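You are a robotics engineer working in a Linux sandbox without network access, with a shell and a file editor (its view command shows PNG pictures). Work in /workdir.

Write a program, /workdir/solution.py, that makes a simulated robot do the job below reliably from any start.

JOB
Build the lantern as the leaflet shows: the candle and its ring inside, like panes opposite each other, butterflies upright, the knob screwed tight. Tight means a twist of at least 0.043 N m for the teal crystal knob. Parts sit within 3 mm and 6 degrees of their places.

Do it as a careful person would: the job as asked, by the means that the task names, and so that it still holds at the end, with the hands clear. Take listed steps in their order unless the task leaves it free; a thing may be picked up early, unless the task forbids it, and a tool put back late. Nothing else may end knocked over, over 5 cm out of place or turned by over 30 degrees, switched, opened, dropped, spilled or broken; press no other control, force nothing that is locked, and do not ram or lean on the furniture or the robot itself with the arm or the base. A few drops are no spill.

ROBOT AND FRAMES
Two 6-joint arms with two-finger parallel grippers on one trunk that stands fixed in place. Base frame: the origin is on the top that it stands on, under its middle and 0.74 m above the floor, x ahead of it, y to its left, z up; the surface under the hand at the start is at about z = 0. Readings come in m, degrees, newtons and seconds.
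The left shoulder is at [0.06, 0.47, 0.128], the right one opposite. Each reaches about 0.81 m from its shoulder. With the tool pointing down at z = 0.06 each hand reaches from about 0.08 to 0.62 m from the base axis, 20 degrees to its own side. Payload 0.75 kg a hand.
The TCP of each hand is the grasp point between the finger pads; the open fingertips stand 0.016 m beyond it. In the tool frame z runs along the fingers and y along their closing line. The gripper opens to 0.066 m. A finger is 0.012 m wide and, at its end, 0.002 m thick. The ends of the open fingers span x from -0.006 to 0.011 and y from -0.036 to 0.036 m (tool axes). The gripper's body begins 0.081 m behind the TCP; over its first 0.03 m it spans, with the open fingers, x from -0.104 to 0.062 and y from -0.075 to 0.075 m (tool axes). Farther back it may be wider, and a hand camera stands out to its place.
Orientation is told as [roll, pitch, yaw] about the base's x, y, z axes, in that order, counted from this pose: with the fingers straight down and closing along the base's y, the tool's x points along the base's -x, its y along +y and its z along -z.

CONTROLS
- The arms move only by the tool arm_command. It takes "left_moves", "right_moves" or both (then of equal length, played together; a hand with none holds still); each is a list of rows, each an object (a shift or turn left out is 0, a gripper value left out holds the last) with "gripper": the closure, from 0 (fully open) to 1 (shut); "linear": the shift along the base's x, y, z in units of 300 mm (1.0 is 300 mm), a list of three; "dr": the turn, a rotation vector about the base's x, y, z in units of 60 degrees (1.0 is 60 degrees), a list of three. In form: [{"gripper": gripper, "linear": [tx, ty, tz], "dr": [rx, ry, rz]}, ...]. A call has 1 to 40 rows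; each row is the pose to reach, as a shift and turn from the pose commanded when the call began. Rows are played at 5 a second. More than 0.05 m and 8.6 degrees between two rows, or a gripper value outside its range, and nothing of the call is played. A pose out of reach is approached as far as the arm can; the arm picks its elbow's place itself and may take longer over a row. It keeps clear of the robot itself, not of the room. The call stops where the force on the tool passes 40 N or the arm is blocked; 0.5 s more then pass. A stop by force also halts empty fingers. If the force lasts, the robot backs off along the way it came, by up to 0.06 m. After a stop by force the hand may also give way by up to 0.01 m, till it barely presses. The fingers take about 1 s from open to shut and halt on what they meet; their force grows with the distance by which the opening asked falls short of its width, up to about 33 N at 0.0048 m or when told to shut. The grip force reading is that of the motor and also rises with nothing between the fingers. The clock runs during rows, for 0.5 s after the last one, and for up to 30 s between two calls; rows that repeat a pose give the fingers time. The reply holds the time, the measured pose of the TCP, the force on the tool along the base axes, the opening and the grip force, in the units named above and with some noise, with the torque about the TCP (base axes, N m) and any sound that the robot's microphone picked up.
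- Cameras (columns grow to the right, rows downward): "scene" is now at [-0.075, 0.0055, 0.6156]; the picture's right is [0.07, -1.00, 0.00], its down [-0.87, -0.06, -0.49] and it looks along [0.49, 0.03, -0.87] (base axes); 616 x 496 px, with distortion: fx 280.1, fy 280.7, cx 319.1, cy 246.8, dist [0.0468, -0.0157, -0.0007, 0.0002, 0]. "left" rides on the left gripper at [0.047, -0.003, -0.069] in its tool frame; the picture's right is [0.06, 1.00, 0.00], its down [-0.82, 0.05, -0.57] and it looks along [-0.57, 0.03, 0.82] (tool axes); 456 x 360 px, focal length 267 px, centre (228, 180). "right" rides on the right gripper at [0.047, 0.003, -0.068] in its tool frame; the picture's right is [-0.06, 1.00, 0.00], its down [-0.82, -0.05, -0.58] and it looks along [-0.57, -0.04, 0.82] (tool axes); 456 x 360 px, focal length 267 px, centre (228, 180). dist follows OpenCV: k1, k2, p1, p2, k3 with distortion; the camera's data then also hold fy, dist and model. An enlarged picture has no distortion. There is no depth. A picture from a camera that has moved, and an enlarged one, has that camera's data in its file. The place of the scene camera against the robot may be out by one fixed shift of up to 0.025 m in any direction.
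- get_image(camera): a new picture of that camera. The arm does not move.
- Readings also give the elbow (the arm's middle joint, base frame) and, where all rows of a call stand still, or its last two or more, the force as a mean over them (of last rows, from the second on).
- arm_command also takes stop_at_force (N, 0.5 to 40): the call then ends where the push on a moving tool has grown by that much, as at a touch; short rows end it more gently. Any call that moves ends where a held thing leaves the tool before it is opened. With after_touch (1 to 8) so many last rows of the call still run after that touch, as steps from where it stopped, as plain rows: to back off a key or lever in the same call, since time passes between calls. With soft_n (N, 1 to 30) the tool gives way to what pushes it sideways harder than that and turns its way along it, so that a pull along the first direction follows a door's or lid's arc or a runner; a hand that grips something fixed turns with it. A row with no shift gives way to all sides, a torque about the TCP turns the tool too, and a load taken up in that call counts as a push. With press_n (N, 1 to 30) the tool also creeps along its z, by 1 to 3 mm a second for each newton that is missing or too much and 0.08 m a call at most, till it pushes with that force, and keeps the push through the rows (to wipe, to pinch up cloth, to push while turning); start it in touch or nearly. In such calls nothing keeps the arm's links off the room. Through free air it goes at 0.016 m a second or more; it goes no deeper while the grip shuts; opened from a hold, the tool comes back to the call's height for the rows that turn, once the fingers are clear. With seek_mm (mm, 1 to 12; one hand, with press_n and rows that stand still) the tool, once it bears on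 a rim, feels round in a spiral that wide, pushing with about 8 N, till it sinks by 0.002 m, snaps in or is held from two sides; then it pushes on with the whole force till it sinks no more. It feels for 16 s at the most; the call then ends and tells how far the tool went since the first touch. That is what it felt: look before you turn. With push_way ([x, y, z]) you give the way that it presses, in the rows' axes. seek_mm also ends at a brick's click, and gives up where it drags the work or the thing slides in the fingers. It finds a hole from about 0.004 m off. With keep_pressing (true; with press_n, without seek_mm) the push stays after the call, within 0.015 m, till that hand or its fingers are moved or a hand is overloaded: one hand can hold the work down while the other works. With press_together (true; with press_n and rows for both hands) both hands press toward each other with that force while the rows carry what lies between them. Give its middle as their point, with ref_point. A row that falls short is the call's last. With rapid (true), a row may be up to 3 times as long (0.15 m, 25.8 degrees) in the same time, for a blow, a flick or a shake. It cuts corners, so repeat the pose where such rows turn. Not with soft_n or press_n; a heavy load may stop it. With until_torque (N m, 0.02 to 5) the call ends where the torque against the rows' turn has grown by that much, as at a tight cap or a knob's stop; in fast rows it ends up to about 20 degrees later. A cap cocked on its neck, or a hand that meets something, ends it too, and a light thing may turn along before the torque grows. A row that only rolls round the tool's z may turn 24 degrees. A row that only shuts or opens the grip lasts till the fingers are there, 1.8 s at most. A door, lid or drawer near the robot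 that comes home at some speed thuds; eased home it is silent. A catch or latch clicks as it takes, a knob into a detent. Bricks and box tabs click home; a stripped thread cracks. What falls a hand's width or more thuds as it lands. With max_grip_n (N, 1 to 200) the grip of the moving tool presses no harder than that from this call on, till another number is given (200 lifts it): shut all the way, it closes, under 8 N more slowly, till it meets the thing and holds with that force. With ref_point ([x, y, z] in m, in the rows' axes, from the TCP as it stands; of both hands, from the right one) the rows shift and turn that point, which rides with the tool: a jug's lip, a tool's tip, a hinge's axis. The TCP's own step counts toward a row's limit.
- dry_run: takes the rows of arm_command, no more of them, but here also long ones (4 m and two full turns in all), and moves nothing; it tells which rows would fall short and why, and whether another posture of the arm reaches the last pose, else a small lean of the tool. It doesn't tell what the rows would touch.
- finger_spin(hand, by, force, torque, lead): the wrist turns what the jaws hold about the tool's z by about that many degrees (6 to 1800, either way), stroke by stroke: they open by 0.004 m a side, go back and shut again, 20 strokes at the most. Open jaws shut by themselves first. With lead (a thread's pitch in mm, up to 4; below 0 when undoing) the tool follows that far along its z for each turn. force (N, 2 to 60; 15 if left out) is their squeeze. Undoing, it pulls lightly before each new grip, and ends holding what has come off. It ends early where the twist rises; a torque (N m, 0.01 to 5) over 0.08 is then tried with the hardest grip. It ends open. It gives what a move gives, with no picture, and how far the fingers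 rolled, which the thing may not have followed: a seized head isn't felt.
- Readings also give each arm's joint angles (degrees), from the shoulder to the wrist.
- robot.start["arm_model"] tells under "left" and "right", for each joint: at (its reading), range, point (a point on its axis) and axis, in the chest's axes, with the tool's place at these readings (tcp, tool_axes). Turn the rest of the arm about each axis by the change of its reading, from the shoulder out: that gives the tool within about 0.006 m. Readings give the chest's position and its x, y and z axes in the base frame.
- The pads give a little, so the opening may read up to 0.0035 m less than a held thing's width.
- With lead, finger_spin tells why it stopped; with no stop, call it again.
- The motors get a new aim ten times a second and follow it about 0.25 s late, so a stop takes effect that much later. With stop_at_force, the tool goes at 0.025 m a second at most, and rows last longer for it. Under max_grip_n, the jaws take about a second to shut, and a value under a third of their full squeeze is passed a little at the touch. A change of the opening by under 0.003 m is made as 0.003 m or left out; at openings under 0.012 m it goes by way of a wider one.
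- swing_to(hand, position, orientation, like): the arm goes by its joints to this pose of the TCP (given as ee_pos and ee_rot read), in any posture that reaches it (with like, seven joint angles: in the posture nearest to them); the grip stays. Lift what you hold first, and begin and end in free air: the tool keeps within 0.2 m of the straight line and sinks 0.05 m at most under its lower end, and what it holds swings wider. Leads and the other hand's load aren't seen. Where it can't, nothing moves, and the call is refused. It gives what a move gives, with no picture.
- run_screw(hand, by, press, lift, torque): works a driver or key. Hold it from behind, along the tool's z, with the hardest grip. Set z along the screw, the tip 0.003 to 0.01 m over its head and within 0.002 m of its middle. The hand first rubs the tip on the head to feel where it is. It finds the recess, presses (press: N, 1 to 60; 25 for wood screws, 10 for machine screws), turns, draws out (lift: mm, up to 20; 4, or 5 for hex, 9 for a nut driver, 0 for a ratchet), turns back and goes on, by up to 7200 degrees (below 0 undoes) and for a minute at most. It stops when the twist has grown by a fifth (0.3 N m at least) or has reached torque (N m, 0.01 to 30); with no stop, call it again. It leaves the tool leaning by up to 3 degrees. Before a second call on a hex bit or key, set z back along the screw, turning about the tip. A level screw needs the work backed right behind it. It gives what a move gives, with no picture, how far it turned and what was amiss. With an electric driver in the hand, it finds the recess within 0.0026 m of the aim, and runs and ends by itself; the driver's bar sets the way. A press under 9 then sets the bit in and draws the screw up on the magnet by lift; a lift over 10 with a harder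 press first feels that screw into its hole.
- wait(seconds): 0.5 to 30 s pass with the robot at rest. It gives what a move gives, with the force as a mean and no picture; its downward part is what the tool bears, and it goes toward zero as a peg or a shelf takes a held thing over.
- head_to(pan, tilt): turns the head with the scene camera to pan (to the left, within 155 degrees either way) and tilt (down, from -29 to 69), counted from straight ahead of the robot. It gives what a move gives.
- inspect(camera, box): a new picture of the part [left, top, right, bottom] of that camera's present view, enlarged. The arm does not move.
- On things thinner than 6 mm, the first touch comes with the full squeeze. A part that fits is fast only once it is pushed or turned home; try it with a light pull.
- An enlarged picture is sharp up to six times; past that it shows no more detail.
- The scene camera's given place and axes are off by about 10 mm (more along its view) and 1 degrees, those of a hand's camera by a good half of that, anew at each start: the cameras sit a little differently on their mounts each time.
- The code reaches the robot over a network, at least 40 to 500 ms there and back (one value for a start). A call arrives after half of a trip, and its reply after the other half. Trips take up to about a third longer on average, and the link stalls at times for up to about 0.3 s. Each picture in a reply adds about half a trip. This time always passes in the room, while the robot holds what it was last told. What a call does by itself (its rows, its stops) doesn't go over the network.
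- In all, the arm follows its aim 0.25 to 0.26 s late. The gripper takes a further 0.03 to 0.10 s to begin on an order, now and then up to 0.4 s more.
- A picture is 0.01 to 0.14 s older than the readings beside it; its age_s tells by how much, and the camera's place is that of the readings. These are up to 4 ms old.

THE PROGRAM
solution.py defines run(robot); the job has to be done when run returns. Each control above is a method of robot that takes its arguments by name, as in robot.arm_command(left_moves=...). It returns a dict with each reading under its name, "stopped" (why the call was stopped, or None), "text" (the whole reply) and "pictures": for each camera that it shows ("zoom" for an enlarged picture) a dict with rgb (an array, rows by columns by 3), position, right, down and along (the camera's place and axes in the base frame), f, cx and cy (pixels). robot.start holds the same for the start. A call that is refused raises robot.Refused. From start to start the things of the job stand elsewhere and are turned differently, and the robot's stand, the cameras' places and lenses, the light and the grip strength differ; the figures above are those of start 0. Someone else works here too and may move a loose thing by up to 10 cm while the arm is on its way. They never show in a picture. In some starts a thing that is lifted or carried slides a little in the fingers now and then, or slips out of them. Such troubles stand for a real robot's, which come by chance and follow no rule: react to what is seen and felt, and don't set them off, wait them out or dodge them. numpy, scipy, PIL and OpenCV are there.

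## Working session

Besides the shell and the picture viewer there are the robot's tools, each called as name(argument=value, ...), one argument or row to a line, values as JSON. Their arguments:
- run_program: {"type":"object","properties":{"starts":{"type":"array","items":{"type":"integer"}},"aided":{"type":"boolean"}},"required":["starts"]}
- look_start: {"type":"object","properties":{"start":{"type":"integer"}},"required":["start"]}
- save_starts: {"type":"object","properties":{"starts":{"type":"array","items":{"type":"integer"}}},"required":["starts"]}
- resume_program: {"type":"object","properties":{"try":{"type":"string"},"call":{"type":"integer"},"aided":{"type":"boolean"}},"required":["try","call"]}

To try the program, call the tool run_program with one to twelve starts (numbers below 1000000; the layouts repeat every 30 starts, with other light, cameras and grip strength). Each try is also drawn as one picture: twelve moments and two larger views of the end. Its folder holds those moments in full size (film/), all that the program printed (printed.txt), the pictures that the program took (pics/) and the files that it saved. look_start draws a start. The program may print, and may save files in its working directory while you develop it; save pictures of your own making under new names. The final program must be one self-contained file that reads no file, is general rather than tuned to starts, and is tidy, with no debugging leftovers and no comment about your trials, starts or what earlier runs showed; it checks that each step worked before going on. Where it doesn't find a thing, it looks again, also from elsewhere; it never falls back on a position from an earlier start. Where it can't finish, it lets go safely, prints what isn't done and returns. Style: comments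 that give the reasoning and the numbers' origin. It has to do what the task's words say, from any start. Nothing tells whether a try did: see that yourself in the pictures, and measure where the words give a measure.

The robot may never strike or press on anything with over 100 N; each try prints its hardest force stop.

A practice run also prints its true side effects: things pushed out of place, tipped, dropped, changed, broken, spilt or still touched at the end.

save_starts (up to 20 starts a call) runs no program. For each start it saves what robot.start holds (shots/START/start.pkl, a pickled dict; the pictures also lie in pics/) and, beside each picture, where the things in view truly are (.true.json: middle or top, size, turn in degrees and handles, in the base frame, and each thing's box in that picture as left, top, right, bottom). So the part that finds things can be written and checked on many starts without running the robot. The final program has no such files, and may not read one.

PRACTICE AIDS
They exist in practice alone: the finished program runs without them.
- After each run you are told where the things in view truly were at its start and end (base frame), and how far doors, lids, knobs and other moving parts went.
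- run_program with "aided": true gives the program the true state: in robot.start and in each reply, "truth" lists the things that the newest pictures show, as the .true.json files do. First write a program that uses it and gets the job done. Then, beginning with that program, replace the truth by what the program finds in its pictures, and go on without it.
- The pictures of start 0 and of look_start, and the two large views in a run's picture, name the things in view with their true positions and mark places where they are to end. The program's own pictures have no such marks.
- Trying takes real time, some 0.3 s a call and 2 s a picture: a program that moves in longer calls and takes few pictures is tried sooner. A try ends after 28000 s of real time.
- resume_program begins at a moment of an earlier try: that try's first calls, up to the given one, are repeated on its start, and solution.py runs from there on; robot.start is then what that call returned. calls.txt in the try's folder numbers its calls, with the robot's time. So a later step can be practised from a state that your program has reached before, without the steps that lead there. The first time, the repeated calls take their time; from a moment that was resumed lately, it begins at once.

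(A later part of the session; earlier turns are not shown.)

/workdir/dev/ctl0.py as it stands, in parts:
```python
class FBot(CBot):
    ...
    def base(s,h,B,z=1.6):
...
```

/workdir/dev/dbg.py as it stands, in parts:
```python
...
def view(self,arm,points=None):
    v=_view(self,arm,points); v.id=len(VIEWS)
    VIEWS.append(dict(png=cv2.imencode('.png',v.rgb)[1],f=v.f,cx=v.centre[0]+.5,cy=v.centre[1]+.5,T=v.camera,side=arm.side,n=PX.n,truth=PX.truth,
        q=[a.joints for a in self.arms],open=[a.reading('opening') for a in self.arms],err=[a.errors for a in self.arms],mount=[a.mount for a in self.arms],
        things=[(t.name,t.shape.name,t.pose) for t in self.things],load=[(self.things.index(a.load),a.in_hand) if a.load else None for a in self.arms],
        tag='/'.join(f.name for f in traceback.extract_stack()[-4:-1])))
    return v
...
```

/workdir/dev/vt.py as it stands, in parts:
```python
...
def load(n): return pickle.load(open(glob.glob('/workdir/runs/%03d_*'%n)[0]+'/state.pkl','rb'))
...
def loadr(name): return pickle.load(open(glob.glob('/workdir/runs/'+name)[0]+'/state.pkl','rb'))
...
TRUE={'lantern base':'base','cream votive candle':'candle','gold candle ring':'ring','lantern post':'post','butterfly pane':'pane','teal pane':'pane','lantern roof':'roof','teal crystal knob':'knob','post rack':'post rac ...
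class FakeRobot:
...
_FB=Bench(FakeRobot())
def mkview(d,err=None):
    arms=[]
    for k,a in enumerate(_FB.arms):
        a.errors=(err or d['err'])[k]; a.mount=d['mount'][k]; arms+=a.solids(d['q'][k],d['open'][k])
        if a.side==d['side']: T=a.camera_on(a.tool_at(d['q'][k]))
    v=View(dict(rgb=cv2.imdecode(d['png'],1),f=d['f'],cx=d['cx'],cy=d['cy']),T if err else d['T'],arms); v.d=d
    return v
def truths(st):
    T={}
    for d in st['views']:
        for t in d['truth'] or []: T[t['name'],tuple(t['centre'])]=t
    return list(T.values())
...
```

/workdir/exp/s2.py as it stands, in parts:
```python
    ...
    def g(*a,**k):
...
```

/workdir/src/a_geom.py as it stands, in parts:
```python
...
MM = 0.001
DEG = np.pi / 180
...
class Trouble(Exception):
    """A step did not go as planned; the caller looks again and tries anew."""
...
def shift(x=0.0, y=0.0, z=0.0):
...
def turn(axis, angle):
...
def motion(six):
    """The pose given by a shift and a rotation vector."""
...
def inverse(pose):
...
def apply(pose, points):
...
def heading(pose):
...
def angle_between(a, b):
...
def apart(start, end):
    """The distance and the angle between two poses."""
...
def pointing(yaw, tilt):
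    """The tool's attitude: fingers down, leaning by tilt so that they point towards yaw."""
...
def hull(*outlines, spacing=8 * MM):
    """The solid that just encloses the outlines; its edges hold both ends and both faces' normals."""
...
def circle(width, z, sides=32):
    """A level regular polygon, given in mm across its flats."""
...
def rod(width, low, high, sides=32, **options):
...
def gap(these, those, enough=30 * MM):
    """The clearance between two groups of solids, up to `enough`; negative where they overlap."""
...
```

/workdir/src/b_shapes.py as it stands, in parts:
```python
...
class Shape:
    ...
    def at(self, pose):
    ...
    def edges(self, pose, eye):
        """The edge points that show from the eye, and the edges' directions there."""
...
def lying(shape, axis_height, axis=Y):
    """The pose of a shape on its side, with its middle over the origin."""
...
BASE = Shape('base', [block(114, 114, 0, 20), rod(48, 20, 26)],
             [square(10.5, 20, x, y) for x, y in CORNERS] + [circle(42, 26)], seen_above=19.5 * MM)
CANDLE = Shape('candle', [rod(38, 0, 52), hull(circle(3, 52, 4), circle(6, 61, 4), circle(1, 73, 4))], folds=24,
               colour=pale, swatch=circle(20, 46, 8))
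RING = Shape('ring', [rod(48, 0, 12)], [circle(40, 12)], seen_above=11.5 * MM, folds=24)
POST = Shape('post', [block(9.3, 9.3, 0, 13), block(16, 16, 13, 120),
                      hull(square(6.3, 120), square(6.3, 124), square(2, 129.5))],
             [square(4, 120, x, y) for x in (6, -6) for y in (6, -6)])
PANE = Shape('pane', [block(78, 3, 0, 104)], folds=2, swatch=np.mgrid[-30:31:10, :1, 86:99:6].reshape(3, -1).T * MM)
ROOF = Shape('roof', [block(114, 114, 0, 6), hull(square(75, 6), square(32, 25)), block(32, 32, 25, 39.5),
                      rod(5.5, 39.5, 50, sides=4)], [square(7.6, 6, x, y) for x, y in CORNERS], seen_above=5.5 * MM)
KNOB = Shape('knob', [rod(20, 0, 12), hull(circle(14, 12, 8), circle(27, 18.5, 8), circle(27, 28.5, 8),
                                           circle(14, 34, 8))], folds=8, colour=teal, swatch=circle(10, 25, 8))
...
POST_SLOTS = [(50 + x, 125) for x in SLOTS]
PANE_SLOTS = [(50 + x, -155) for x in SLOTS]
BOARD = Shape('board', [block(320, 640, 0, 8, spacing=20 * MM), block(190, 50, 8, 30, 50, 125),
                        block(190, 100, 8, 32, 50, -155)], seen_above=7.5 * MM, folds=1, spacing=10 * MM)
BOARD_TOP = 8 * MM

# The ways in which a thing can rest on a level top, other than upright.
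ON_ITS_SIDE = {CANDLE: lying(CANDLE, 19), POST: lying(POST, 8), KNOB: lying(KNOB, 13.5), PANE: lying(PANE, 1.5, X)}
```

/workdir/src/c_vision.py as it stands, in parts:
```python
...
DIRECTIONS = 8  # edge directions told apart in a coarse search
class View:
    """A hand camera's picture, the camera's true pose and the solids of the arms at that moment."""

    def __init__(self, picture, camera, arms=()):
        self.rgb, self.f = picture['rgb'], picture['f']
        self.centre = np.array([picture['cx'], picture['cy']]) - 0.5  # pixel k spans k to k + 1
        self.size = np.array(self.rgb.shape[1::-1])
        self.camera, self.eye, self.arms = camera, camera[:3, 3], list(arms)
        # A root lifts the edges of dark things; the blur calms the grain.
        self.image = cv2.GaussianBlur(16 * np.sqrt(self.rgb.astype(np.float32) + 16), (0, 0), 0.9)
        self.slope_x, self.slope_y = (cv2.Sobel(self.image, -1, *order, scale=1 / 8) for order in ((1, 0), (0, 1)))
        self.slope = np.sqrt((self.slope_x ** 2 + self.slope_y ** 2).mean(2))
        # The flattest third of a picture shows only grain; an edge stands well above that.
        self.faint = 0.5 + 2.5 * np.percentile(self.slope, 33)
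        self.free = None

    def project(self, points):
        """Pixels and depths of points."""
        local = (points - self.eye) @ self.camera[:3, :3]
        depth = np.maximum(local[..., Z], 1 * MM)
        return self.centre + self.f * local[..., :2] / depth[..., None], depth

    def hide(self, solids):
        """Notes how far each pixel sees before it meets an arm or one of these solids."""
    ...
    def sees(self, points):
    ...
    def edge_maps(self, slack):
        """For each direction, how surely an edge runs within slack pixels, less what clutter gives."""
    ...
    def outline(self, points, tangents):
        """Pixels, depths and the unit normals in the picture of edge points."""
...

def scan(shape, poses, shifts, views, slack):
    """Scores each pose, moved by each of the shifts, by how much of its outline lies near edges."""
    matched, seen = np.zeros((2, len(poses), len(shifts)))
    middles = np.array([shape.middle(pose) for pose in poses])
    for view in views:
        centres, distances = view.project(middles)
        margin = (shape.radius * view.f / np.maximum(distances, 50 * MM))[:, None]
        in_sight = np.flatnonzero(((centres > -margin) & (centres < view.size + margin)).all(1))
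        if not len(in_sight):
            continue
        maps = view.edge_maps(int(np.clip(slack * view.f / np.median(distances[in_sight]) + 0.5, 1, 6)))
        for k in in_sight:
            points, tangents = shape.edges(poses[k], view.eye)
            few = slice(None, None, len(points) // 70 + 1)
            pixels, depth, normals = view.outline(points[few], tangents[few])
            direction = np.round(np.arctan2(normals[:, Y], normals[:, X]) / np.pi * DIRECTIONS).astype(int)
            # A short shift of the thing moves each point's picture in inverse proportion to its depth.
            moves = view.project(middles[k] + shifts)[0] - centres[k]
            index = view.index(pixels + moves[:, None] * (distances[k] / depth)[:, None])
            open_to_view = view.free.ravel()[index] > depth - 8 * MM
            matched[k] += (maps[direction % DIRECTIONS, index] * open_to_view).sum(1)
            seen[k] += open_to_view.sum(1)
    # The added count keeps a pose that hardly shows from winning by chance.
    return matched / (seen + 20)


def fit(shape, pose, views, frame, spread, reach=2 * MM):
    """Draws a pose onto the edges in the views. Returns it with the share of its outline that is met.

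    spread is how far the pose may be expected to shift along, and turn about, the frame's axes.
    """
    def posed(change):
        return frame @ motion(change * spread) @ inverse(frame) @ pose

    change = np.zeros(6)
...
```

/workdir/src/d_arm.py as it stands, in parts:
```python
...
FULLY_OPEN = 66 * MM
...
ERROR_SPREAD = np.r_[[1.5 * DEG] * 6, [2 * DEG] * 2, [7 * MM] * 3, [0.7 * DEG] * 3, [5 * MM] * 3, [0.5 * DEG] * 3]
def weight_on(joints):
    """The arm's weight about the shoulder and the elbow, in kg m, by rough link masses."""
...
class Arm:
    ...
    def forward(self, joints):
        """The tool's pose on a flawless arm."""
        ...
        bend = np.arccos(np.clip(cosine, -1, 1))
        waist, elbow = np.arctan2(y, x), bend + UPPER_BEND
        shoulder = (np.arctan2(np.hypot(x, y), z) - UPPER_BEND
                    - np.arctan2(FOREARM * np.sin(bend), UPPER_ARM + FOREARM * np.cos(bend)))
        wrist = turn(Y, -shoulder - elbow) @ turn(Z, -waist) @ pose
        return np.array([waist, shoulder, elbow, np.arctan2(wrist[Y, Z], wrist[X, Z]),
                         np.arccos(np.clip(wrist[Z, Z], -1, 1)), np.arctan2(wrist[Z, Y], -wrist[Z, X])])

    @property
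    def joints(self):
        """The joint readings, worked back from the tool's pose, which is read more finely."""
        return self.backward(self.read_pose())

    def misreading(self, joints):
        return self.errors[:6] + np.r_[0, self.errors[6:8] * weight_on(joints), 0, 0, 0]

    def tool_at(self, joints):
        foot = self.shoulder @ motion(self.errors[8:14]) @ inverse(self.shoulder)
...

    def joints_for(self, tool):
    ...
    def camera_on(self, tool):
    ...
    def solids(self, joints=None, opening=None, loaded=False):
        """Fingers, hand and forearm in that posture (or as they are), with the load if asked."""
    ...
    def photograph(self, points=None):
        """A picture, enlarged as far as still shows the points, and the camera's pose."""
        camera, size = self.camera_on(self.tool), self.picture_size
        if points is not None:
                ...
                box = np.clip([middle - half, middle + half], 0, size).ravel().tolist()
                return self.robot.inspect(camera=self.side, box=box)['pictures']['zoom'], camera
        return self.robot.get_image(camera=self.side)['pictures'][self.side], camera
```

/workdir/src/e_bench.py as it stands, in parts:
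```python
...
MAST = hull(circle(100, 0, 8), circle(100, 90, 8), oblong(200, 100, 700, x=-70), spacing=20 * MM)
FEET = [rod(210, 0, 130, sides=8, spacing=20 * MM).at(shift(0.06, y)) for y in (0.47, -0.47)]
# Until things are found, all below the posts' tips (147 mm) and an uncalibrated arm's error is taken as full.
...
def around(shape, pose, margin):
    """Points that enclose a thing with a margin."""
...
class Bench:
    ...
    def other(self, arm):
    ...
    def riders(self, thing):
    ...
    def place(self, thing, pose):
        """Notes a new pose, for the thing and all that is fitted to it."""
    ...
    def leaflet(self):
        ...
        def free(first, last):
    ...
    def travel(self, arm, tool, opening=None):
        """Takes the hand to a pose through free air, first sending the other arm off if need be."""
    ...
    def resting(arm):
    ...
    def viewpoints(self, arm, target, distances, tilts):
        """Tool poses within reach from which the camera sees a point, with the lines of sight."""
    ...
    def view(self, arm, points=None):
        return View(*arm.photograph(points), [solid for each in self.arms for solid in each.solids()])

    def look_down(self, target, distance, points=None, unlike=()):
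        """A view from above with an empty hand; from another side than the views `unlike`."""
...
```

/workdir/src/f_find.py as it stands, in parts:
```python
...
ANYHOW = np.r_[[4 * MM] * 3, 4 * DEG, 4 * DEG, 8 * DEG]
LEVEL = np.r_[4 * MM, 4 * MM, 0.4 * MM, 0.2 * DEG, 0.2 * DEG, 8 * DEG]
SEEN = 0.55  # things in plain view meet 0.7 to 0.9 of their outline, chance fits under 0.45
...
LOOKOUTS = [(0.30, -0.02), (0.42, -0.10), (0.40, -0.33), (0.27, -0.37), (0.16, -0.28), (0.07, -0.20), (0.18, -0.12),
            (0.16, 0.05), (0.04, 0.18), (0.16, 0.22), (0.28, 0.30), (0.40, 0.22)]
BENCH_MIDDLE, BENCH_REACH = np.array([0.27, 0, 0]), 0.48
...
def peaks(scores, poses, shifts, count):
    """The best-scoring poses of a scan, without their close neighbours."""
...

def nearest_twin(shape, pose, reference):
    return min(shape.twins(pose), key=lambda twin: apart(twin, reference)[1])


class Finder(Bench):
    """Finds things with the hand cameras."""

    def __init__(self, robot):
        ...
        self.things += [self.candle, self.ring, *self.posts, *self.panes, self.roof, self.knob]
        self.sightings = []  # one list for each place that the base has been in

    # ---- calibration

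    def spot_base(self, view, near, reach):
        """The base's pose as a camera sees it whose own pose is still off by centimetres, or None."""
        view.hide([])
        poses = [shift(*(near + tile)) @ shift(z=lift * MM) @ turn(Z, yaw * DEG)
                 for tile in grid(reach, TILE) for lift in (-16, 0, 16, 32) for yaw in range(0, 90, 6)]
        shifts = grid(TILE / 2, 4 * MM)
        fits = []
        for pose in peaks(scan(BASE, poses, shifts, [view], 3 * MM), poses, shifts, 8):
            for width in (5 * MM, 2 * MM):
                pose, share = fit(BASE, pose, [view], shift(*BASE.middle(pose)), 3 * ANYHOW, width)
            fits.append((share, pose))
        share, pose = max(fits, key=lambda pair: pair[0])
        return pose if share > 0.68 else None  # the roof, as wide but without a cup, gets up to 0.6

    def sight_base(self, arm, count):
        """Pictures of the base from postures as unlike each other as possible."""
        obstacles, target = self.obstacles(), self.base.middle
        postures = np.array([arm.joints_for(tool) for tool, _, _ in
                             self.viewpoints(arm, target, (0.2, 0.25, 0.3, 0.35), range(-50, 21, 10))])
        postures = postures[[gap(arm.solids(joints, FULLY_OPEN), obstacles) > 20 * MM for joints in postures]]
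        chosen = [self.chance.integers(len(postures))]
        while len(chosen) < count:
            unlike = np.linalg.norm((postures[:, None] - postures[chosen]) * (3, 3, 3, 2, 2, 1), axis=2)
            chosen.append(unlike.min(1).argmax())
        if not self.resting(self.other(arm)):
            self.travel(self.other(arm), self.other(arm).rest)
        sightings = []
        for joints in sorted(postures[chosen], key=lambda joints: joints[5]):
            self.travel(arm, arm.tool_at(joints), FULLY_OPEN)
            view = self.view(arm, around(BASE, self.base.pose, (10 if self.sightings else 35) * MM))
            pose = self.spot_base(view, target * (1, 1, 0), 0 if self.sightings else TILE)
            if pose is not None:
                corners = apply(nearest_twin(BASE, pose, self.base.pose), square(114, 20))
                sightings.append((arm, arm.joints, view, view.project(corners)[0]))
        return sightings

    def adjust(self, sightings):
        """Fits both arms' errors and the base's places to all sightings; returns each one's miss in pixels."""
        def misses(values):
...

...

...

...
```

View /tmp/a.png

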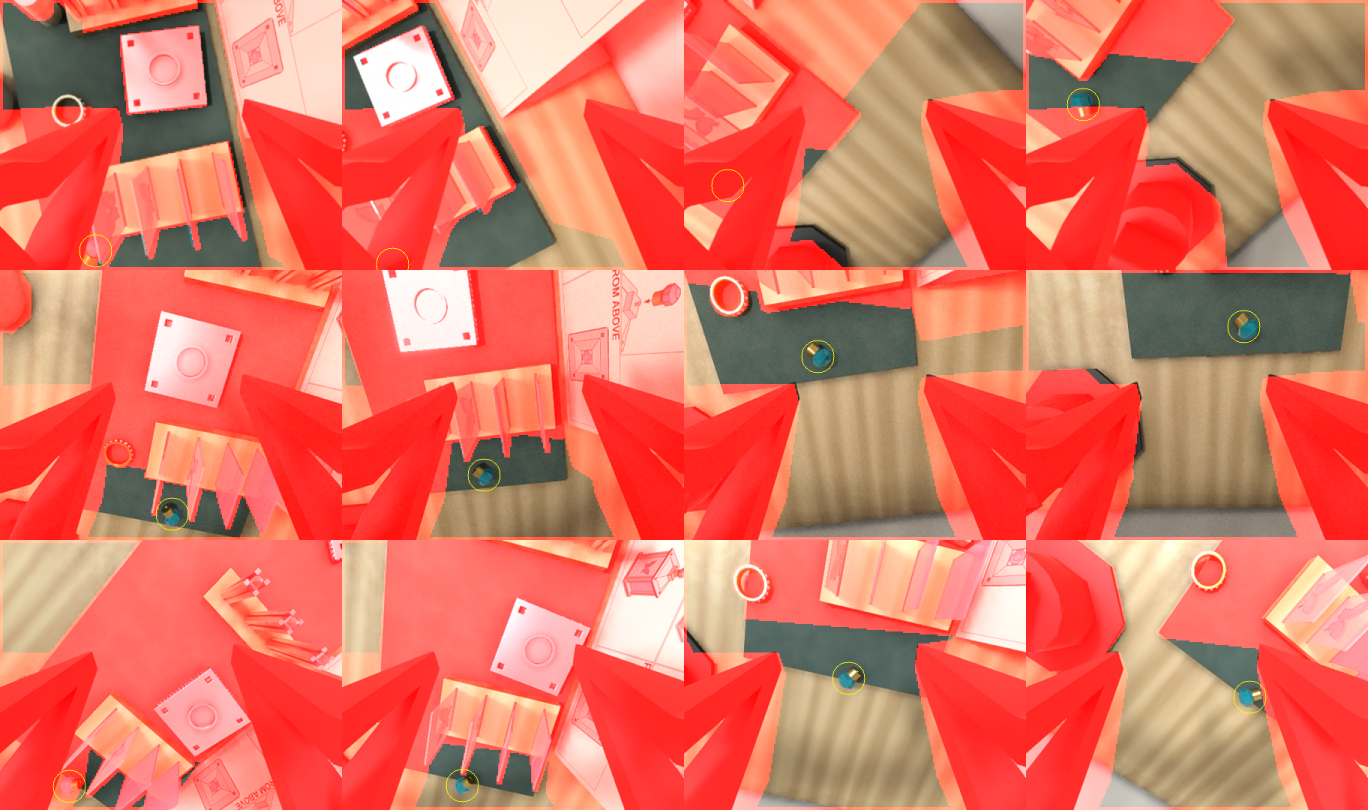

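```bash
cd /workdir && python - <<'E'
p='src/c_vision.py'; s=open(p).read()
s=s.replace('''    """A hand camera's picture, the camera's true pose and the solids of the arms at that moment."""

    def __init__(self, picture, camera, arms=()):
''','''    """A hand camera's picture, with that arm's joints and the solids of both arms at that moment."""

    def __init__(self, picture, arm, arms):
''').replace('''        self.camera, self.eye, self.arms = camera, camera[:3, 3], list(arms)
''','''        self.arm, self.joints, self.arms = arm, arm.joints, arms
        self.camera = arm.camera_on(arm.tool)
''').replace('''    def project(self''','''    @property
    def eye(self):
        return self.camera[:3, 3]

    def project(self''')
a=s.index("def scan("); b=s.index("def fit(")
s=s[:a]+'''def scan(shape, poses, shifts, view, slack):
    """Scores each pose, moved by each of the shifts, by how much of its outline lies near edges."""
    middles = np.array([shape.middle(pose) for pose in poses])
    centres, distances = view.project(middles)
    maps = view.edge_maps(int(np.clip(slack * view.f / np.median(distances) + 0.5, 1, 6)))
    scores = []
    for pose, middle, centre, distance in zip(poses, middles, centres, distances):
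        points, tangents = shape.edges(pose, view.eye)
        few = slice(None, None, len(points) // 70 + 1)
        pixels, depth, normals = view.outline(points[few], tangents[few])
        direction = np.round(np.arctan2(normals[:, Y], normals[:, X]) / np.pi * DIRECTIONS).astype(int)
        # A short shift of the thing moves each point's picture in inverse proportion to its depth.
        moves = view.project(middle + shifts)[0] - centre
        index = view.index(pixels + moves[:, None] * (distance / depth)[:, None])
        seen = view.free.ravel()[index] > depth - 8 * MM
        # The added count keeps a pose that hardly shows from winning by chance.
        scores.append((maps[direction % DIRECTIONS, index] * seen).sum(1) / (seen.sum(1) + 20))
    return np.array(scores)


'''+s[b:]
open(p,'w').write(s)

p='src/d_arm.py'; s=open(p).read()
s=s.replace("as far as still shows the points, and the camera's pose.","as far as still shows the points.").replace("['zoom'], camera","['zoom']").replace("[self.side], camera","[self.side]")
open(p,'w').write(s)
p='src/e_bench.py'; s=open(p).read()
s=s.replace("View(*arm.photograph(points), ","View(arm.photograph(points), arm, ")
s=s.replace("rod(210, 0, 130","rod(220, 0, 130")
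open(p,'w').write(s)
p='src/b_shapes.py'; s=open(p).read()
s=s.replace("hull(circle(3, 52, 4), circle(6, 61, 4), circle(1, 73, 4))","hull(circle(3, 54), circle(8.5, 62), circle(1, 73))")
a=s.index("# The ways in which")
s=s[:a]+'''# The ways in which each thing can rest on a level top, the likelier first.
UPRIGHT = np.eye(4)
ATTITUDES = {BASE: [UPRIGHT], CANDLE: [UPRIGHT, lying(CANDLE, 19)], RING: [UPRIGHT], POST: [lying(POST, 8)],
             PANE: [lying(PANE, 1.5, X)], ROOF: [UPRIGHT], KNOB: [lying(KNOB, 13.5), UPRIGHT]}
'''
open(p,'w').write(s)

p='src/f_find.py'; s=open(p).read()
a=s.index("    # ---- calibration")
s=s[:a]+'''    # ---- calibration

    def spot_base(self, view, near, reach):
        """The base's pose as a camera sees it whose own pose is still off by centimetres, or None."""
        view.hide([])
        poses = [shift(*(near + tile)) @ shift(z=lift * MM) @ turn(Z, yaw * DEG)
                 for tile in grid(reach, TILE) for lift in (-16, 0, 16, 32) for yaw in range(0, 90, 6)]
        shifts = grid(TILE / 2, 4 * MM)
        fits = []
        for pose in peaks(scan(BASE, poses, shifts, view, 3 * MM), poses, shifts, 8):
            for width in (5 * MM, 2 * MM):
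                pose, share = fit(BASE, pose, [view], shift(*BASE.middle(pose)), 3 * ANYHOW, width)
            fits.append((pose, share))
        pose, share = best_of(fits)
        return pose if share > 0.68 else None  # the roof, as wide but without a cup, gets up to 0.6

    def find_base_roughly(self):
        for x, y in LOOKOUTS:
            target = np.array([x, y, 0])
            self.base.pose = self.spot_base(self.look_down(target, 0.33), target, 4 * TILE)
            if self.base.pose is not None:
                return
        raise Trouble('the base is nowhere to be seen')

    def sight_base(self, arm, count):
        """Pictures of the base from postures as unlike each other as possible."""
        obstacles, target = self.obstacles(), self.base.middle
        postures = np.array([arm.joints_for(tool) for tool, _, _ in
                             self.viewpoints(arm, target, (0.2, 0.25, 0.3, 0.35), range(-50, 21, 10))])
        postures = postures[[gap(arm.solids(joints, FULLY_OPEN), obstacles) > 20 * MM for joints in postures]]
        chosen = [self.chance.integers(len(postures))]
        while len(chosen) < count:
            unlike = np.linalg.norm((postures[:, None] - postures[chosen]) * (3, 3, 3, 2, 2, 1), axis=2)
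            chosen.append(unlike.min(1).argmax())
        if not self.resting(self.other(arm)):
            self.travel(self.other(arm), self.other(arm).rest)
        sightings = []
        for joints in sorted(postures[chosen], key=lambda joints: joints[5]):
            self.travel(arm, arm.tool_at(joints), FULLY_OPEN)
            view = self.view(arm, around(BASE, self.base.pose, 35 * MM))
            pose = self.spot_base(view, target * (1, 1, 0), TILE)
            if pose is not None:
                sightings.append(Sighting(self.base, pose, view))
        return sightings

    def adjust(self, sightings):
        """Fits both arms' errors and the places of the things sighted; returns each sighting's miss in pixels."""
        def misses(values):
            for arm, errors in zip(self.arms, values[:unknowns].reshape(2, -1)):
                arm.errors = errors * ERROR_SPREAD
            for thing, (x, y, yaw) in zip(things, values[unknowns:].reshape(-1, 3)):
                thing.pose = shift(x, y, BOARD_TOP if thing is self.base else 0) @ turn(Z, yaw)
            return np.array([sighting.misses() for sighting in sightings])

        things, unknowns = list({sighting.thing: None for sighting in sightings}), 2 * len(ERROR_SPREAD)
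        values = np.concatenate([arm.errors / ERROR_SPREAD for arm in self.arms]
                                + [(*thing.pose[:2, 3], heading(thing.pose)) for thing in things])
        trust = 1
        for tolerated in (8, 3, 1, 1):
            # A point is good to 0.6 pixels. Sightings that stay far off are given less and less weight.
            values = least_squares(lambda v: np.r_[(misses(v) * trust).ravel() / 0.6, v[:unknowns]], values,
                                   x_scale='jac', max_nfev=4).x
            miss = np.sqrt((misses(values) ** 2).mean(1))
            trust = 1 / (1 + (miss[:, None] / tolerated) ** 2)
        return miss

    def calibrate(self):
        """Finds the base and calibrates the arms on it; 7 views give 42 numbers for each arm's 20 errors."""
        for arm in self.arms:
            arm.errors = np.zeros(len(ERROR_SPREAD))
        self.find_base_roughly()
        self.sightings = [sighting for arm in self.arms for sighting in self.sight_base(arm, 7)]
        misses = self.adjust(self.sightings) if self.sightings else []
        agreeing = [sighting.view.arm for sighting, miss in zip(self.sightings, misses) if miss < 1.5]
        if min(agreeing.count(arm) for arm in self.arms) < 5:
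            raise Trouble('the sightings of the base do not agree')

    # ---- finding

    def screen(self, thing, view):
        """Lets all other things hide what lies behind them in the view; returns their solids."""
        others = self.solids(but=[thing, *self.riders(thing)]) + [self.leaflet()]
        view.hide(others)
        return others

    def candidates(self, thing, attitude, view, centre, reach):
        """Poses, with their shares, at which the view may show a loose thing within reach of a point."""
        def shows(spot):
            if angle_between(view.eye - spot, (0, 0, 1)) > 45 * DEG and reach:
                return False
            colours = np.vstack([view.colours(spot + shifts + (0, 0, z * MM)) for z in (20, 55)])
            return (shape.colour(colours).sum() if shape.colour else len(colours)) > 8

        def levels(spot):
            over = [top.high[Z] * (top.distance(spot + shifts + (0, 0, top.high[Z] - 4 * MM)) < 0) for top in tops]
            return np.unique(np.max(over, axis=0))

        shape, others = thing.shape, self.screen(thing, view)
        tops = BOARD.at(self.board.pose) + ([] if thing is self.base else BASE.at(self.base.pose)[:1])
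        # A large thing is sought in steps twice as coarse. Turns go by two steps at its rim.
        tile = TILE * (2 if shape.radius > 60 * MM else 1)
        pitch, shifts = tile / 12, grid(tile / 2, tile / 12)
        span = 2 * np.pi / (shape.folds if attitude is UPRIGHT else 1)
        yaws = np.linspace(0, span, int(span * shape.radius / (2 * pitch)) + 1, endpoint=False)
        poses = [shift(spot[X], spot[Y], level) @ turn(Z, yaw) @ attitude
                 for spot in centre * (1, 1, 0) + grid(reach, tile) if shows(spot)
                 for level in levels(spot) for yaw in yaws]
        guesses = peaks(scan(shape, poses, shifts, view, 0.7 * pitch), poses, shifts, 6) if poses else []
        return [(pose, share) for pose, share in (self.refine(shape, guess, view) for guess in guesses)
                if share > 0.8 * SEEN and gap(shape.at(pose), others) > -5 * MM]

    @staticmethod
    def refine(shape, pose, view):
        """Fits a thing at rest: level on the top under it, unless it clearly leans, as over an edge."""
        level = fit(shape, pose, [view], shift(*shape.middle(pose)), LEVEL, 3 * MM)
        leaning = fit(shape, level[0], [view], shift(*shape.middle(pose)), LEANING, 3 * MM)
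        pose, share = leaning if leaning[1] > level[1] + 0.06 else level
        if shape.colour:
            passed = shape.colour(view.colours(apply(pose, shape.swatch)))
            share *= min(1, 2 * passed.sum() / (len(passed) + 1))
        return pose, share

    def confirm(self, thing, views, centre, reach):
        """Looks closely, from two sides, at what the views suggest. Tells whether the thing was found."""
        shape = thing.shape
        for attitude in ATTITUDES[shape]:
            guesses = [guess for view in views for guess in self.candidates(thing, attitude, view, centre, reach)]
            for _ in range(2):
                if not guesses:
                    break
                guess, close, found = best_of(guesses)[0], [], []
                middle = shape.middle(guess)
                guesses = [pair for pair in guesses if np.linalg.norm(shape.middle(pair[0]) - middle) > 25 * MM]
                while len(found) == len(close) < 2:
                    close.append(self.look_down(middle, 0.27, around(shape, guess, 25 * MM), close))
                    pose, share = best_of(self.candidates(thing, attitude, close[-1], middle, 0))
                    found += [pose] * bool(share > SEEN)
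                if len(found) == 2 and apart(*found)[0] < 8 * MM:
                    self.place(thing, found[0] if thing.pose is None else nearest_twin(shape, found[0], thing.pose))
                    return True
        return False

    def overview(self):
        """Views of the whole bench; no two rounds are alike, so the fingers hide other places."""
        return [self.look_down(np.r_[spot + self.chance.uniform(-25, 25, 2) * MM, 0], 0.33) for spot in LOOKOUTS]

    def find_board(self, views):
        """Finds the board, which faces the robot. Its edges carry the calibration out over the whole bench."""
        for view in views:
            view.hide(self.solids(but=[self.board]))
        poses = [shift(*(BENCH_MIDDLE + tile)) @ turn(Z, yaw * DEG)
                 for tile in grid(4 * TILE, 2 * TILE) for yaw in np.arange(-15, 16, 1.5)]
        shifts = grid(TILE, 7 * MM)
        scores = sum(scan(BOARD, poses, shifts, view, 5 * MM) for view in views[::2])
        pose, share = best_of(fit(BOARD, pose, views, shift(*pose[:3, 3]), LEVEL * (1, 1, 0, 0, 0, 1), 5 * MM)
                              for pose in peaks(scores, poses, shifts, 4))
        if share < 0.7 * SEEN:  # the panes and posts, not yet known, hide a part of the racks
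            raise Trouble('the board is nowhere to be seen')
        self.board.pose, sightings = pose, list(self.sightings)
        self.fill_racks()
        for view in views:
            view.hide(self.solids(but=[self.board]))
            seen_at, share = fit(BOARD, pose, [view], shift(*view.eye), np.r_[[3 * MM] * 3, [0.5 * DEG] * 3], 4 * MM)
            if share > SEEN:
                sightings.append(Sighting(self.board, seen_at, view))
        self.adjust(sightings)
        self.fill_racks()
        for view in views:
            view.camera = view.arm.camera_on(view.arm.tool_at(view.joints))

    def fill_racks(self):
        """Notes the posts and panes in their slots, which are 13 and 18 mm deep."""
        for post, (x, y) in zip(self.posts, POST_SLOTS):
            post.pose, post.on = self.board.pose @ shift(x * MM, y * MM, 17 * MM), self.board
        for pane, (x, y) in zip(self.panes, PANE_SLOTS):
            pane.pose, pane.on = self.board.pose @ shift(x * MM, y * MM, 14 * MM) @ turn(Z, np.pi / 2), self.board

    def sort_panes(self, views):
        """Names the panes: above its butterfly a pane is grey, so the two least red there are the teal ones."""
        def redness(pane):
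            colours = np.vstack([view.colours(apply(pane.pose, PANE.swatch)) for view in views
                                 if abs(apply(inverse(pane.pose), view.eye)[Y]) > 60 * MM] + [np.empty((0, 3))])
            if not len(colours):
                raise Trouble('the face of a pane was not in view')
            return np.median(colours[:, 0] / (colours[:, 1] + 1.0))

        views = views + [self.look_down(self.panes[k].middle, 0.27) for k in (0, -1)]
        for view in views:
            view.hide(self.solids())
        for k, pane in enumerate(sorted(self.panes, key=redness)):
            pane.name = 'teal pane' if k < 2 else 'butterfly pane'

    def survey(self):
        """Finds whatever has not been found yet."""
        views = self.overview()
        if self.panes[0].name == PANE.name:
            self.find_board(views)
            self.sort_panes(views)
        missing = [thing.name for thing in (self.roof, self.candle, self.ring, self.knob)
                   if thing.pose is None and not self.confirm(thing, views, BENCH_MIDDLE, BENCH_REACH)]
        if missing:
            raise Trouble('not seen: ' + ', '.join(missing))
        self.surveyed = True

    def search(self, thing):
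        """Finds a lost thing: first around its last place, then anywhere."""
        views = []
        for _ in range(3):
            views.append(self.look_down(thing.middle * (1, 1, 0), 0.33, unlike=views))
        if not (self.confirm(thing, views, thing.middle, 0.15)
                or self.confirm(thing, self.overview(), BENCH_MIDDLE, BENCH_REACH)):
            raise Trouble(f'the {thing.name} is nowhere to be seen')
'''
s=s.replace('''LEVEL = np.r_''','''LEANING = np.r_[4 * MM, 4 * MM, 1 * MM, 5 * DEG, 5 * DEG, 8 * DEG]
LEVEL = np.r_''')
s=s.replace('''def nearest_twin(''','''def best_of(fits):
    return max(fits, key=lambda pair: pair[1], default=(None, 0))


def nearest_twin(''')
s=s.replace('''class Finder(Bench):''','''class Sighting:
    """Where 24 points on the edges of a thing showed in a view."""

    def __init__(self, thing, seen_at, view):
        seen_at = nearest_twin(thing.shape, seen_at, thing.pose)
        points, tangents = thing.shape.edges(seen_at, view.eye)
        shown = np.flatnonzero(view.sees(points))
        shown = shown[np.linspace(0, len(shown) - 1, 24).astype(int)]
        self.thing, self.view, self.points = thing, view, apply(inverse(seen_at), points[shown])
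        self.pixels, _, self.normals = view.outline(points[shown], tangents[shown])

    def misses(self):
        """How many pixels off those edges the present calibration puts the points."""
        view, arm = self.view, self.view.arm
        local = apply(inverse(arm.camera_on(arm.tool_at(view.joints))) @ self.thing.pose, self.points)
        return ((view.centre + view.f * local[:, :2] / local[:, 2:] - self.pixels) * self.normals).sum(1)


class Finder(Bench):''')
s=s.replace("self.sightings = []  # one list for each place that the base has been in","self.sightings = []")
open(p,'w').write(s)

p='dev/vt.py'; s=open(p).read()
a=s.index("def mkview"); b=s.index("def truths")
s=s[:a]+'''def setarms(b,d,err=True):
    for k,a in enumerate(b.arms):
        if err: a.errors=d['err'][k]
        a.mount=d['mount'][k]; T=a.forward(d['q'][k]); a.commanded=T
        a.readings[a.side+'_ee_pos']=T[:3,3]; a.readings[a.side+'_ee_rot']=Rotation.from_matrix((T@pointing(0,0))[:3,:3]).as_euler('xyz',degrees=True); a.readings[a.side+'_opening']=d['open'][k]
def mkview(d,b=None,err=True):
    b=b or _FB; setarms(b,d,err)
    v=View(dict(rgb=cv2.imdecode(d['png'],1),f=d['f'],cx=d['cx'],cy=d['cy']),b.arms[d['side']=='right'],[s for a in b.arms for s in a.solids()]); v.d=d
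    return v
'''+s[b:]
open(p,'w').write(s)
p='dev/dbg.py'; s=open(p).read()
s=s.replace("things=[(t.name,t.shape.name,t.pose) for t in self.things]","things=[(t.name,t.shape.name,t.pose,self.things.index(t.on) if t.on else None,t.lost) for t in self.things]")
open(p,'w').write(s)
E
cat > dev/t_survey.py <<'E'
exec(open('/workdir/dev/vt.py').read())
for r in sys.argv[1:]:
    st=loadr(r); b=Finder(FakeRobot()); D=st['views']
    TR={TRUE[t['name']]:t for t in truths(st) if t['name'] in TRUE}
    O=[d for d in D if 'overview' in d['tag']][:12]; b.base.pose=O[0]['things'][1][2]; setarms(b,O[0])
    for d in D:
        if 'sight_base' in d['tag']:
            v=mkview(d,b,False); p=b.spot_base(v,b.base.middle*(1,1,0),0)
            if p is not None: b.sightings.append(Sighting(b.base,p,v))
    print(r,b.adjust(b.sightings)); e0=[a.errors for a in b.arms]
    V=[mkview(d,b,False) for d in O]
    _a=b.adjust; b.adjust=lambda s:print(_a(s))
    t=time.time(); b.find_board(V); print(time.time()-t,b.board.pose[:3,3]*1e3,heading(b.board.pose)/DEG)
    for a,e in zip(b.arms,e0): print(a.errors/ERROR_SPREAD, (a.errors-e)[14:17]*1e3)
    G=shift(*TR['post rack']['centre'])@shift(-.05,-.125,-.019)@inverse(b.board.pose)
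    print('base',(apply(G,b.base.middle)-TR['base']['centre'])*1e3)
    for th in (b.roof,b.candle,b.ring,b.knob):
        c=apply(inverse(G),TR[th.name]['centre'])
        for att in ATTITUDES[th.shape]:
            t=time.time(); g=sorted([x for v in V for x in b.candidates(th,att,v,BENCH_MIDDLE,BENCH_REACH)],key=lambda x:-x[1])
            print(' ',th.name,'%.1fs'%(time.time()-t),' '.join('%.2f@%d'%(s,np.linalg.norm(th.shape.middle(q)-c)*1e3) for q,s in g[:9]))
            if g and np.linalg.norm(th.shape.middle(g[0][0])-c)<.01: break
        o=[]
        for d in D:
            if 'confirm' in d['tag']:
                v=mkview(d,b,False); p,_=v.project(c)
                if np.abs(p-v.size/2).max()<60:
                    q,s=best_of(b.candidates(th,att,v,c,0)); o.append('%s %.2f'%(None if q is None else ((th.shape.middle(q)-c)*1e3).round(1),s))
        print('     ',*o); th.pose=g[0][0] if g else None
E
python dev/t_survey.py 029_start35 029_start36 029_start40 029_start43
```

```text
029_start35 [0.33 0.6  0.46 0.39 0.79 0.49 0.3  0.42 0.22 0.14 0.16 0.17 0.16 0.3 ]
[0.33 0.71 0.4  0.39 1.06 0.51 0.35 0.44 0.22 0.26 0.29 0.28 0.2  0.49 0.87 0.61 0.08 0.25 0.36 0.49 0.63 0.58 0.69 0.37 0.38 0.86]
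4.070886611938477 [273.29 -35.16   0.  ] -0.3060361221562061
[-0.34 -0.47  0.57  0.74 -0.93 -2.93 -0.05 -1.02 -0.19 -0.13 -0.21  0.59  0.4  -0.16 -0.25 -1.38  1.59 -0.19  0.43 -0.87] [-0.43 -1.63  0.19]
[-0.31  0.29 -0.22  0.19  1.08 -0.28 -0.26  0.07  0.19  0.13 -0.01  0.37  0.12 -0.15 -0.82  0.74 -0.62 -0.26 -0.12 -0.11] [0.6  0.28 1.47]
base [0.16 0.41 0.  ]
  roof 4.2s 0.89@0 0.89@0 0.86@3 0.83@0 0.79@1 0.79@9 0.78@2 0.73@8 0.72@3
      [0.2 0.1 0.1] 0.89 [0.4 0.1 0.1] 0.90
  candle 2.0s 0.76@2 0.72@1 0.70@1 0.69@1 0.54@302 0.49@234 0.45@258
      [ 0.1  0.6 -0.5] 0.87 [ 0.   2.2 -1.4] 0.85
  ring 1.7s 0.90@273 0.88@0 0.86@0 0.78@0 0.68@6 0.67@290 0.63@271 0.62@7 0.60@4
      [ 3.6  2.6 -8.3] 0.56 [ 1.6  1.6 -0.1] 0.73
  knob 1.6s 0.58@1
      [-5.9  8.4  0.5] 0.64 [-1.6 -0.  -0.2] 0.87
029_start36 [0.31 0.61 0.35 0.22 0.21 0.31 0.4  1.02 0.57 0.24 0.35 0.51 0.4  0.46]
[0.33 0.55 0.22 0.27 0.48 0.64 0.41 1.44 0.35 0.77 0.28 0.45 0.26 1.2  0.67 1.11 1.39 0.35 0.78 0.6  0.66 0.93 0.7  1.11 1.46 2.27]
4.134063720703125 [218.73 -35.54   0.  ] 0.089063362100797
[-0.23  0.02  0.16  0.56  0.53  2.07  0.24  0.39 -0.03 -0.09  0.04 -0.88 -0.53 -0.11  2.27  1.08  1.03  0.6  -0.11  0.53] [-0.45 -0.37  0.95]
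[ 0.14 -0.51  0.37 -0.34  0.54  2.18  0.18  0.19  0.03  0.09  0.13  0.18  0.41  0.07 -0.74 -0.19 -2.33 -0.03 -0.62  0.53] [-0.27 -1.32  3.02]
base [-1.3   0.35  0.  ]
  roof 4.3s 0.87@2 0.85@3 0.84@5 0.84@2 0.83@5 0.83@4 0.82@3 0.77@322 0.47@497
      [-0.1 -0.1 -1.4] 0.85 [-1.  -1.4  0.3] 0.88
  candle 1.6s 0.72@1 0.72@1 0.63@1 0.54@218 0.46@220
      [ 0.8  0.  -0.4] 0.75 [-0.3  1.2 -0.6] 0.73
  ring 1.6s 0.88@1 0.81@2 0.76@1 0.66@1 0.60@161 0.55@347 0.53@209 0.50@141 0.50@271
      [-1.   1.7 -0.2] 0.89 [-0.7  1.4  0. ] 0.74
  knob 1.5s 0.58@1 0.57@0 0.57@1
      [-0.   0.6 -1.1] 0.89 [-2.9  0.1 -0.6] 0.84 [-2.3  0.3 -0.5] 0.89 [-2.3  0.6 -0.5] 0.81
029_start40 [1.83 0.31 0.28 0.2  0.3  0.25 0.38 0.4  0.61 0.55 0.26 0.5  0.39 0.44]
[2.06 0.66 0.32 0.39 0.27 0.37 0.52 0.47 0.39 0.76 0.38 0.64 0.49 0.61 0.43 0.62 0.52 0.43 0.5  0.19 0.54 0.56 0.42 0.3  0.31]
4.021396636962891 [319.93 -36.07   0.  ] -0.14209151104583617
[ 0.42 -0.13  0.61 -2.06 -0.24  0.02 -0.32 -0.68  0.01  0.26  0.04  0.36  0.01  0.2  -1.67  1.48  3.07 -0.22 -1.06 -0.57] [-0.8  -1.72  0.44]
[-0.4  -0.17 -0.39  0.93  1.09 -1.6   0.1   0.79 -0.01 -0.26  0.14  0.24  0.08 -0.19 -0.01 -0.71 -1.48  0.55 -0.71 -1.16] [-1.04 -1.22  0.29]
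base [ 0.35 -0.02  0.  ]
  roof 4.2s 0.80@0 0.76@0 0.76@1 0.72@324 0.72@324 0.71@4 0.66@4 0.66@3 0.53@327
      [ 0.6 -0.5  1.4] 0.89 [-0.7 -0.3 -0.2] 0.89
  candle 1.6s 0.47@278 0.46@223 0.45@322
  candle 5.9s 0.65@1 0.64@1 0.63@305 0.60@359 0.56@19 0.52@21 0.52@305 0.51@256 0.49@292
      [22.2  2.1 -1.5] 0.68 [ 0.3  1.1 -0.8] 0.74
  ring 1.7s 0.92@0 0.83@198 0.81@0 0.75@0 0.74@0 0.72@0 0.62@10 0.60@197 0.54@531
      [ 1.2  1.7 -0.2] 0.87 [-1.2  1.5  0. ] 0.83
  knob 1.5s 0.73@0 0.68@0 0.67@12 0.67@0 0.66@0 0.65@0 0.63@1 0.61@1 0.58@0
      [-1.4  0.4 -0.5] 0.84 [-0.2  1.3 -0.5] 0.87
029_start43 [0.77 0.43 0.55 0.42 1.35 0.33 0.27 0.84 0.46 0.25 0.71 1.3  0.25 1.09]
[0.55 0.41 0.62 0.35 1.65 0.66 0.36 1.23 0.78 0.46 0.44 1.42 0.15 1.06 0.45 0.48 0.44 0.33 0.26 0.26 0.69 0.3  1.31 0.5  0.49 0.25]
3.8438334465026855 [371.24 -79.32   0.  ] 0.3798727987320149
[ 0.02 -1.24  0.92  0.41  0.4   1.46  0.48 -0.78 -0.21  0.11 -0.24  1.   -0.17  0.01 -0.26  0.12  0.02 -0.32 -0.61  0.19] [-0.1   0.87 -2.74]
[-0.74  0.26  0.26  3.39  0.12  3.19 -0.09 -0.42  0.21 -0.11  0.56  0.43 -0.1  -0.34  1.15 -0.93  0.1  -0.83 -1.55  0.09] [ 1.44 -2.64  1.42]
base [ 0.54 -0.48  0.  ]
  roof 3.8s 0.82@1 0.80@3 0.79@2 0.76@4 0.76@3 0.66@473 0.66@480 0.64@473 0.60@495
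      [-0.8 -1.3  0.9] 0.88 [ 0.4 -1.6  0.8] 0.92
  candle 1.9s 0.81@1 0.75@1 0.74@0 0.74@0 0.72@3
      [ 0.4 -0.  -0.4] 0.90 [ 0.6  0.4 -0.5] 0.85
  ring 1.6s 0.85@0 0.79@0 0.78@9 0.78@294 0.77@10 0.76@1 0.75@0 0.73@7 0.73@1
      [-0.4 -0.3 -0.2] 0.90 [-1.   0.1 -0.1] 0.79
  knob 1.1s 0.69@0 0.65@0 0.63@1 0.56@0 0.48@199 0.45@1
      [-1.  -0.  -0.5] 0.88 [-0.7 -0.5 -0.5] 0.89
```

```bash
cd /workdir && cat > dev/t_cache.py <<'E'
exec(open('/workdir/dev/vt.py').read())
out={}
for r in sorted(glob.glob('runs/029_*')):
    r=r[5:]; st=loadr(r); b=Finder(FakeRobot()); D=st['views']
    O=[d for d in D if 'overview' in d['tag']][:24]; b.base.pose=O[0]['things'][1][2]; setarms(b,O[0])
    for d in D:
        if 'sight_base' in d['tag']:
            v=mkview(d,b,False); p=b.spot_base(v,b.base.middle*(1,1,0),0)
            if p is not None: b.sightings.append(Sighting(b.base,p,v))
    b.adjust(b.sightings); V=[mkview(d,b,False) for d in O]; _a=b.adjust; S=[]
    def adj(s): S[:]=s; _a(s)
    b.adjust=adj; b.find_board(V)
    out[r]=dict(err=[a.errors for a in b.arms],mount=[a.mount for a in b.arms],poses=[b.base.pose,b.board.pose],
      S=[dict(k=int(s.view.arm is b.arms[1]),q=s.view.joints,th=int(s.thing is b.board),P=s.points,px=s.pixels,n=s.normals,f=s.view.f,c=s.view.centre) for s in S])
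pickle.dump(out,open('/tmp/sight.pkl','wb'))
E
python dev/t_cache.py; cat > dev/t_model.py <<'E'
exec(open('/workdir/dev/vt.py').read())
R=pickle.load(open('/tmp/sight.pkl','rb'))
def frames(a,q,L=np.zeros(3)):
    T=a.shoulder@turn(Z,q[0]); F=[T]; T=T@turn(Y,q[1]); F.append(T); T=T@shift(.05955,0,.3+L[0])@turn(Y,q[2]); F.append(T)
    T=T@shift(z=.3+L[1])@turn(Z,q[3]); F.append(T); T=T@turn(Y,q[4]); F.append(T); T=T@turn(Z,q[5]); F.append(T); return F,T@shift(z=.1998)
def wt(a,q,com):
    F,T=frames(a,q); r=F[5][:3,:3]@com; m=np.cross(r,(0,0,-1.)); return np.array([m@F[3][:3,2],m@F[4][:3,1],m@F[5][:3,2]])
E6=np.eye(6)
TERMS={'none':lambda a,q:np.zeros((0,6)),
 'wsag':lambda a,q:E6[3:5]*wt(a,q,np.array([0,0,1.]))[:2,None]*2,
 'wsagx':lambda a,q:np.r_[E6[3:5]*wt(a,q,np.array([0,0,1.]))[:2,None]*2,E6[3:]*wt(a,q,np.array([1.,0,0]))[:,None]],
 'wtanh':lambda a,q:E6[3:5]*np.tanh(10*wt(a,q,np.array([0,0,1.]))[:2,None]),
 'gain':lambda a,q:E6*(q-(0,.3,1.4,0,1.2,0))[:,None],
 'gain123':lambda a,q:(E6*(q-(0,.3,1.4,0,1.2,0))[:,None])[:3],
 'gain456':lambda a,q:(E6*(q-(0,.3,1.4,0,1.2,0))[:,None])[3:],
 'sincos':lambda a,q:np.r_[E6*np.sin(q)[:,None],E6*np.cos(q)[:,None]],
 'sincos2':lambda a,q:np.r_[E6*np.sin(2*q)[:,None],E6*np.cos(2*q)[:,None]]*.5,
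 'stanh':lambda a,q:E6[1:2]*np.tanh(weight_on(q)[0]*5),
}
def solve(d,term,focal=0,links=0,k1=0):
    S=d['S']; B=[TERMS[term](_FB.arms[s['k']],s['q'])*DEG for s in S]; m=len(B[0]); n=20+m+4
    def res(v):
        o=[]; PP=[shift(x,y,z)@turn(Z,w) for (x,y,w),z in zip(v[2*n:].reshape(2,3),(.008,0))]
        for s,Bk in zip(S,B):
            a=_FB.arms[s['k']]; u=v[s['k']*n:][:n]; e=u[:20]*ERROR_SPREAD; a.errors=e
            T=a.shoulder@motion(e[8:14])@inverse(a.shoulder)@frames(a,s['q']+a.misreading(s['q'])+u[20:20+m]@Bk,u[-4:-2]*links*MM)[1]@d['mount'][s['k']]@motion(e[14:])
            l=apply(inverse(T)@PP[s['th']],s['P']); x=l[:,:2]/l[:,2:]; x=x*(1+k1*u[-2]*(x**2).sum(1,keepdims=True))
            o.append(((s['c']+s['f']*(1+focal*u[-1])*x-s['px'])*s['n']).sum(1))
        return np.array(o)
    v=np.concatenate([np.r_[e/ERROR_SPREAD,np.zeros(m+4)] for e in d['err']]+[(*p[:2,3],heading(p)) for p in d['poses']])
    r=least_squares(lambda v:np.r_[res(v).ravel()/.4,v[:2*n]],v,x_scale='jac',max_nfev=3)
    return np.sqrt((res(r.x)**2).mean()),r.x[:2*n].reshape(2,-1),res(r.x)
if __name__=='__main__':
  for t,o in [(t,{}) for t in TERMS]+[('none',dict(focal=.01)),('none',dict(links=3)),('none',dict(focal=.01,k1=.02))]:
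    print(t,o,np.array([solve(d,t,**o)[0] for d in R.values()]),flush=True)
E
python dev/t_model.py
```

```text
Traceback (most recent call last):
  File "/workdir/dev/t_cache.py", line 12, in <module>
    b.adjust=adj; b.find_board(V)
                  ~~~~~~~~~~~~^^^
  File "<string>", line 1072, in find_board
Trouble: the board is nowhere to be seen
Traceback (most recent call last):
  File "/workdir/dev/t_model.py", line 2, in <module>
    R=pickle.load(open('/tmp/sight.pkl','rb'))
                  ~~~~^^^^^^^^^^^^^^^^^^^^^^^
FileNotFoundError: [Errno 2] No such file or directory: '/tmp/sight.pkl'
```

```bash
cd /workdir && sed -i 's/    b.adjust=adj; b.find_board(V)/    b.adjust=adj\n    try: b.find_board(V)\n    except Trouble:\n        tb=sys.exc_info()[2].tb_next.tb_frame.f_locals; print(r,len(V),tb["share"],tb["pose"][:3,3],len(b.sightings),_a(b.sightings),[a.errors\/ERROR_SPREAD for a in b.arms]); montage([draw(v,[(BOARD,tb["pose"],RED)],False,340) for v in V[:12]],4,"\/tmp\/a.png"); continue/' dev/t_cache.py && python dev/t_cache.py && python dev/t_model.py
```

```text
029_start36 24 0.3844833298826811 [ 0.22 -0.04  0.  ] 14 [0.31 0.61 0.35 0.22 0.21 0.31 0.4  1.02 0.57 0.24 0.35 0.51 0.4  0.46] [array([-0.06, -0.24,  0.51,  0.55,  0.52,  2.59,  0.38,  0.01, -0.01, -0.39,  0.03, -0.98,  0.04, -0.03,  2.36,  1.16,  0.84,  0.59,  0.  ,  0.81]), array([ 0.02, -0.21,  1.85, -0.32,  0.85,  2.45, -0.06, -3.06,  0.01,  0.39, -0.79,  0.39, -0.  ,  0.01, -0.69,  0.07, -2.93, -0.3 , -0.53,  0.69])]
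029_start42 12 0.3779351156524706 [ 0.22 -0.02  0.  ] 14 [0.95 0.36 0.46 0.37 0.23 0.22 0.47 0.25 0.2  0.25 0.2  0.2  0.41 0.19] [array([ 0.14,  0.29,  0.41,  0.32,  1.57, -0.72,  0.01, -0.59,  0.26, -0.02, -0.27, -0.28, -0.82,  0.06, -0.78,  0.34,  0.23, -0.46, -0.09, -0.28]), array([ 0.76, -0.18, -0.5 , -1.53, -0.52, -1.03, -0.16,  0.26, -0.26,  0.02, -0.16, -0.46,  0.72,  0.35,  0.07, -1.08,  1.03,  1.31,  0.73,  0.09])]
none {} [0.61 0.6  0.64 0.68 0.79 0.53]
wsag {} [0.6  0.59 0.63 0.63 0.76 0.52]
wsagx {} [0.58 0.55 0.58 0.58 0.73 0.49]
wtanh {} [0.61 0.59 0.62 0.63 0.75 0.49]
gain {} [0.59 0.54 0.59 0.62 0.72 0.5 ]
gain123 {} [0.6  0.57 0.61 0.64 0.75 0.51]
gain456 {} [0.61 0.56 0.61 0.65 0.75 0.52]
sincos {} [0.55 0.46 0.49 0.49 0.6  0.4 ]
sincos2 {} [0.54 0.43 0.46 0.47 0.61 0.35]
stanh {} [0.61 0.59 0.63 0.67 0.78 0.51]
none {'focal': 0.01} [0.61 0.6  0.64 0.66 0.79 0.53]
none {'links': 3} [0.61 0.59 0.62 0.66 0.75 0.52]
none {'focal': 0.01, 'k1': 0.02} [0.61 0.59 0.64 0.66 0.79 0.53]
```

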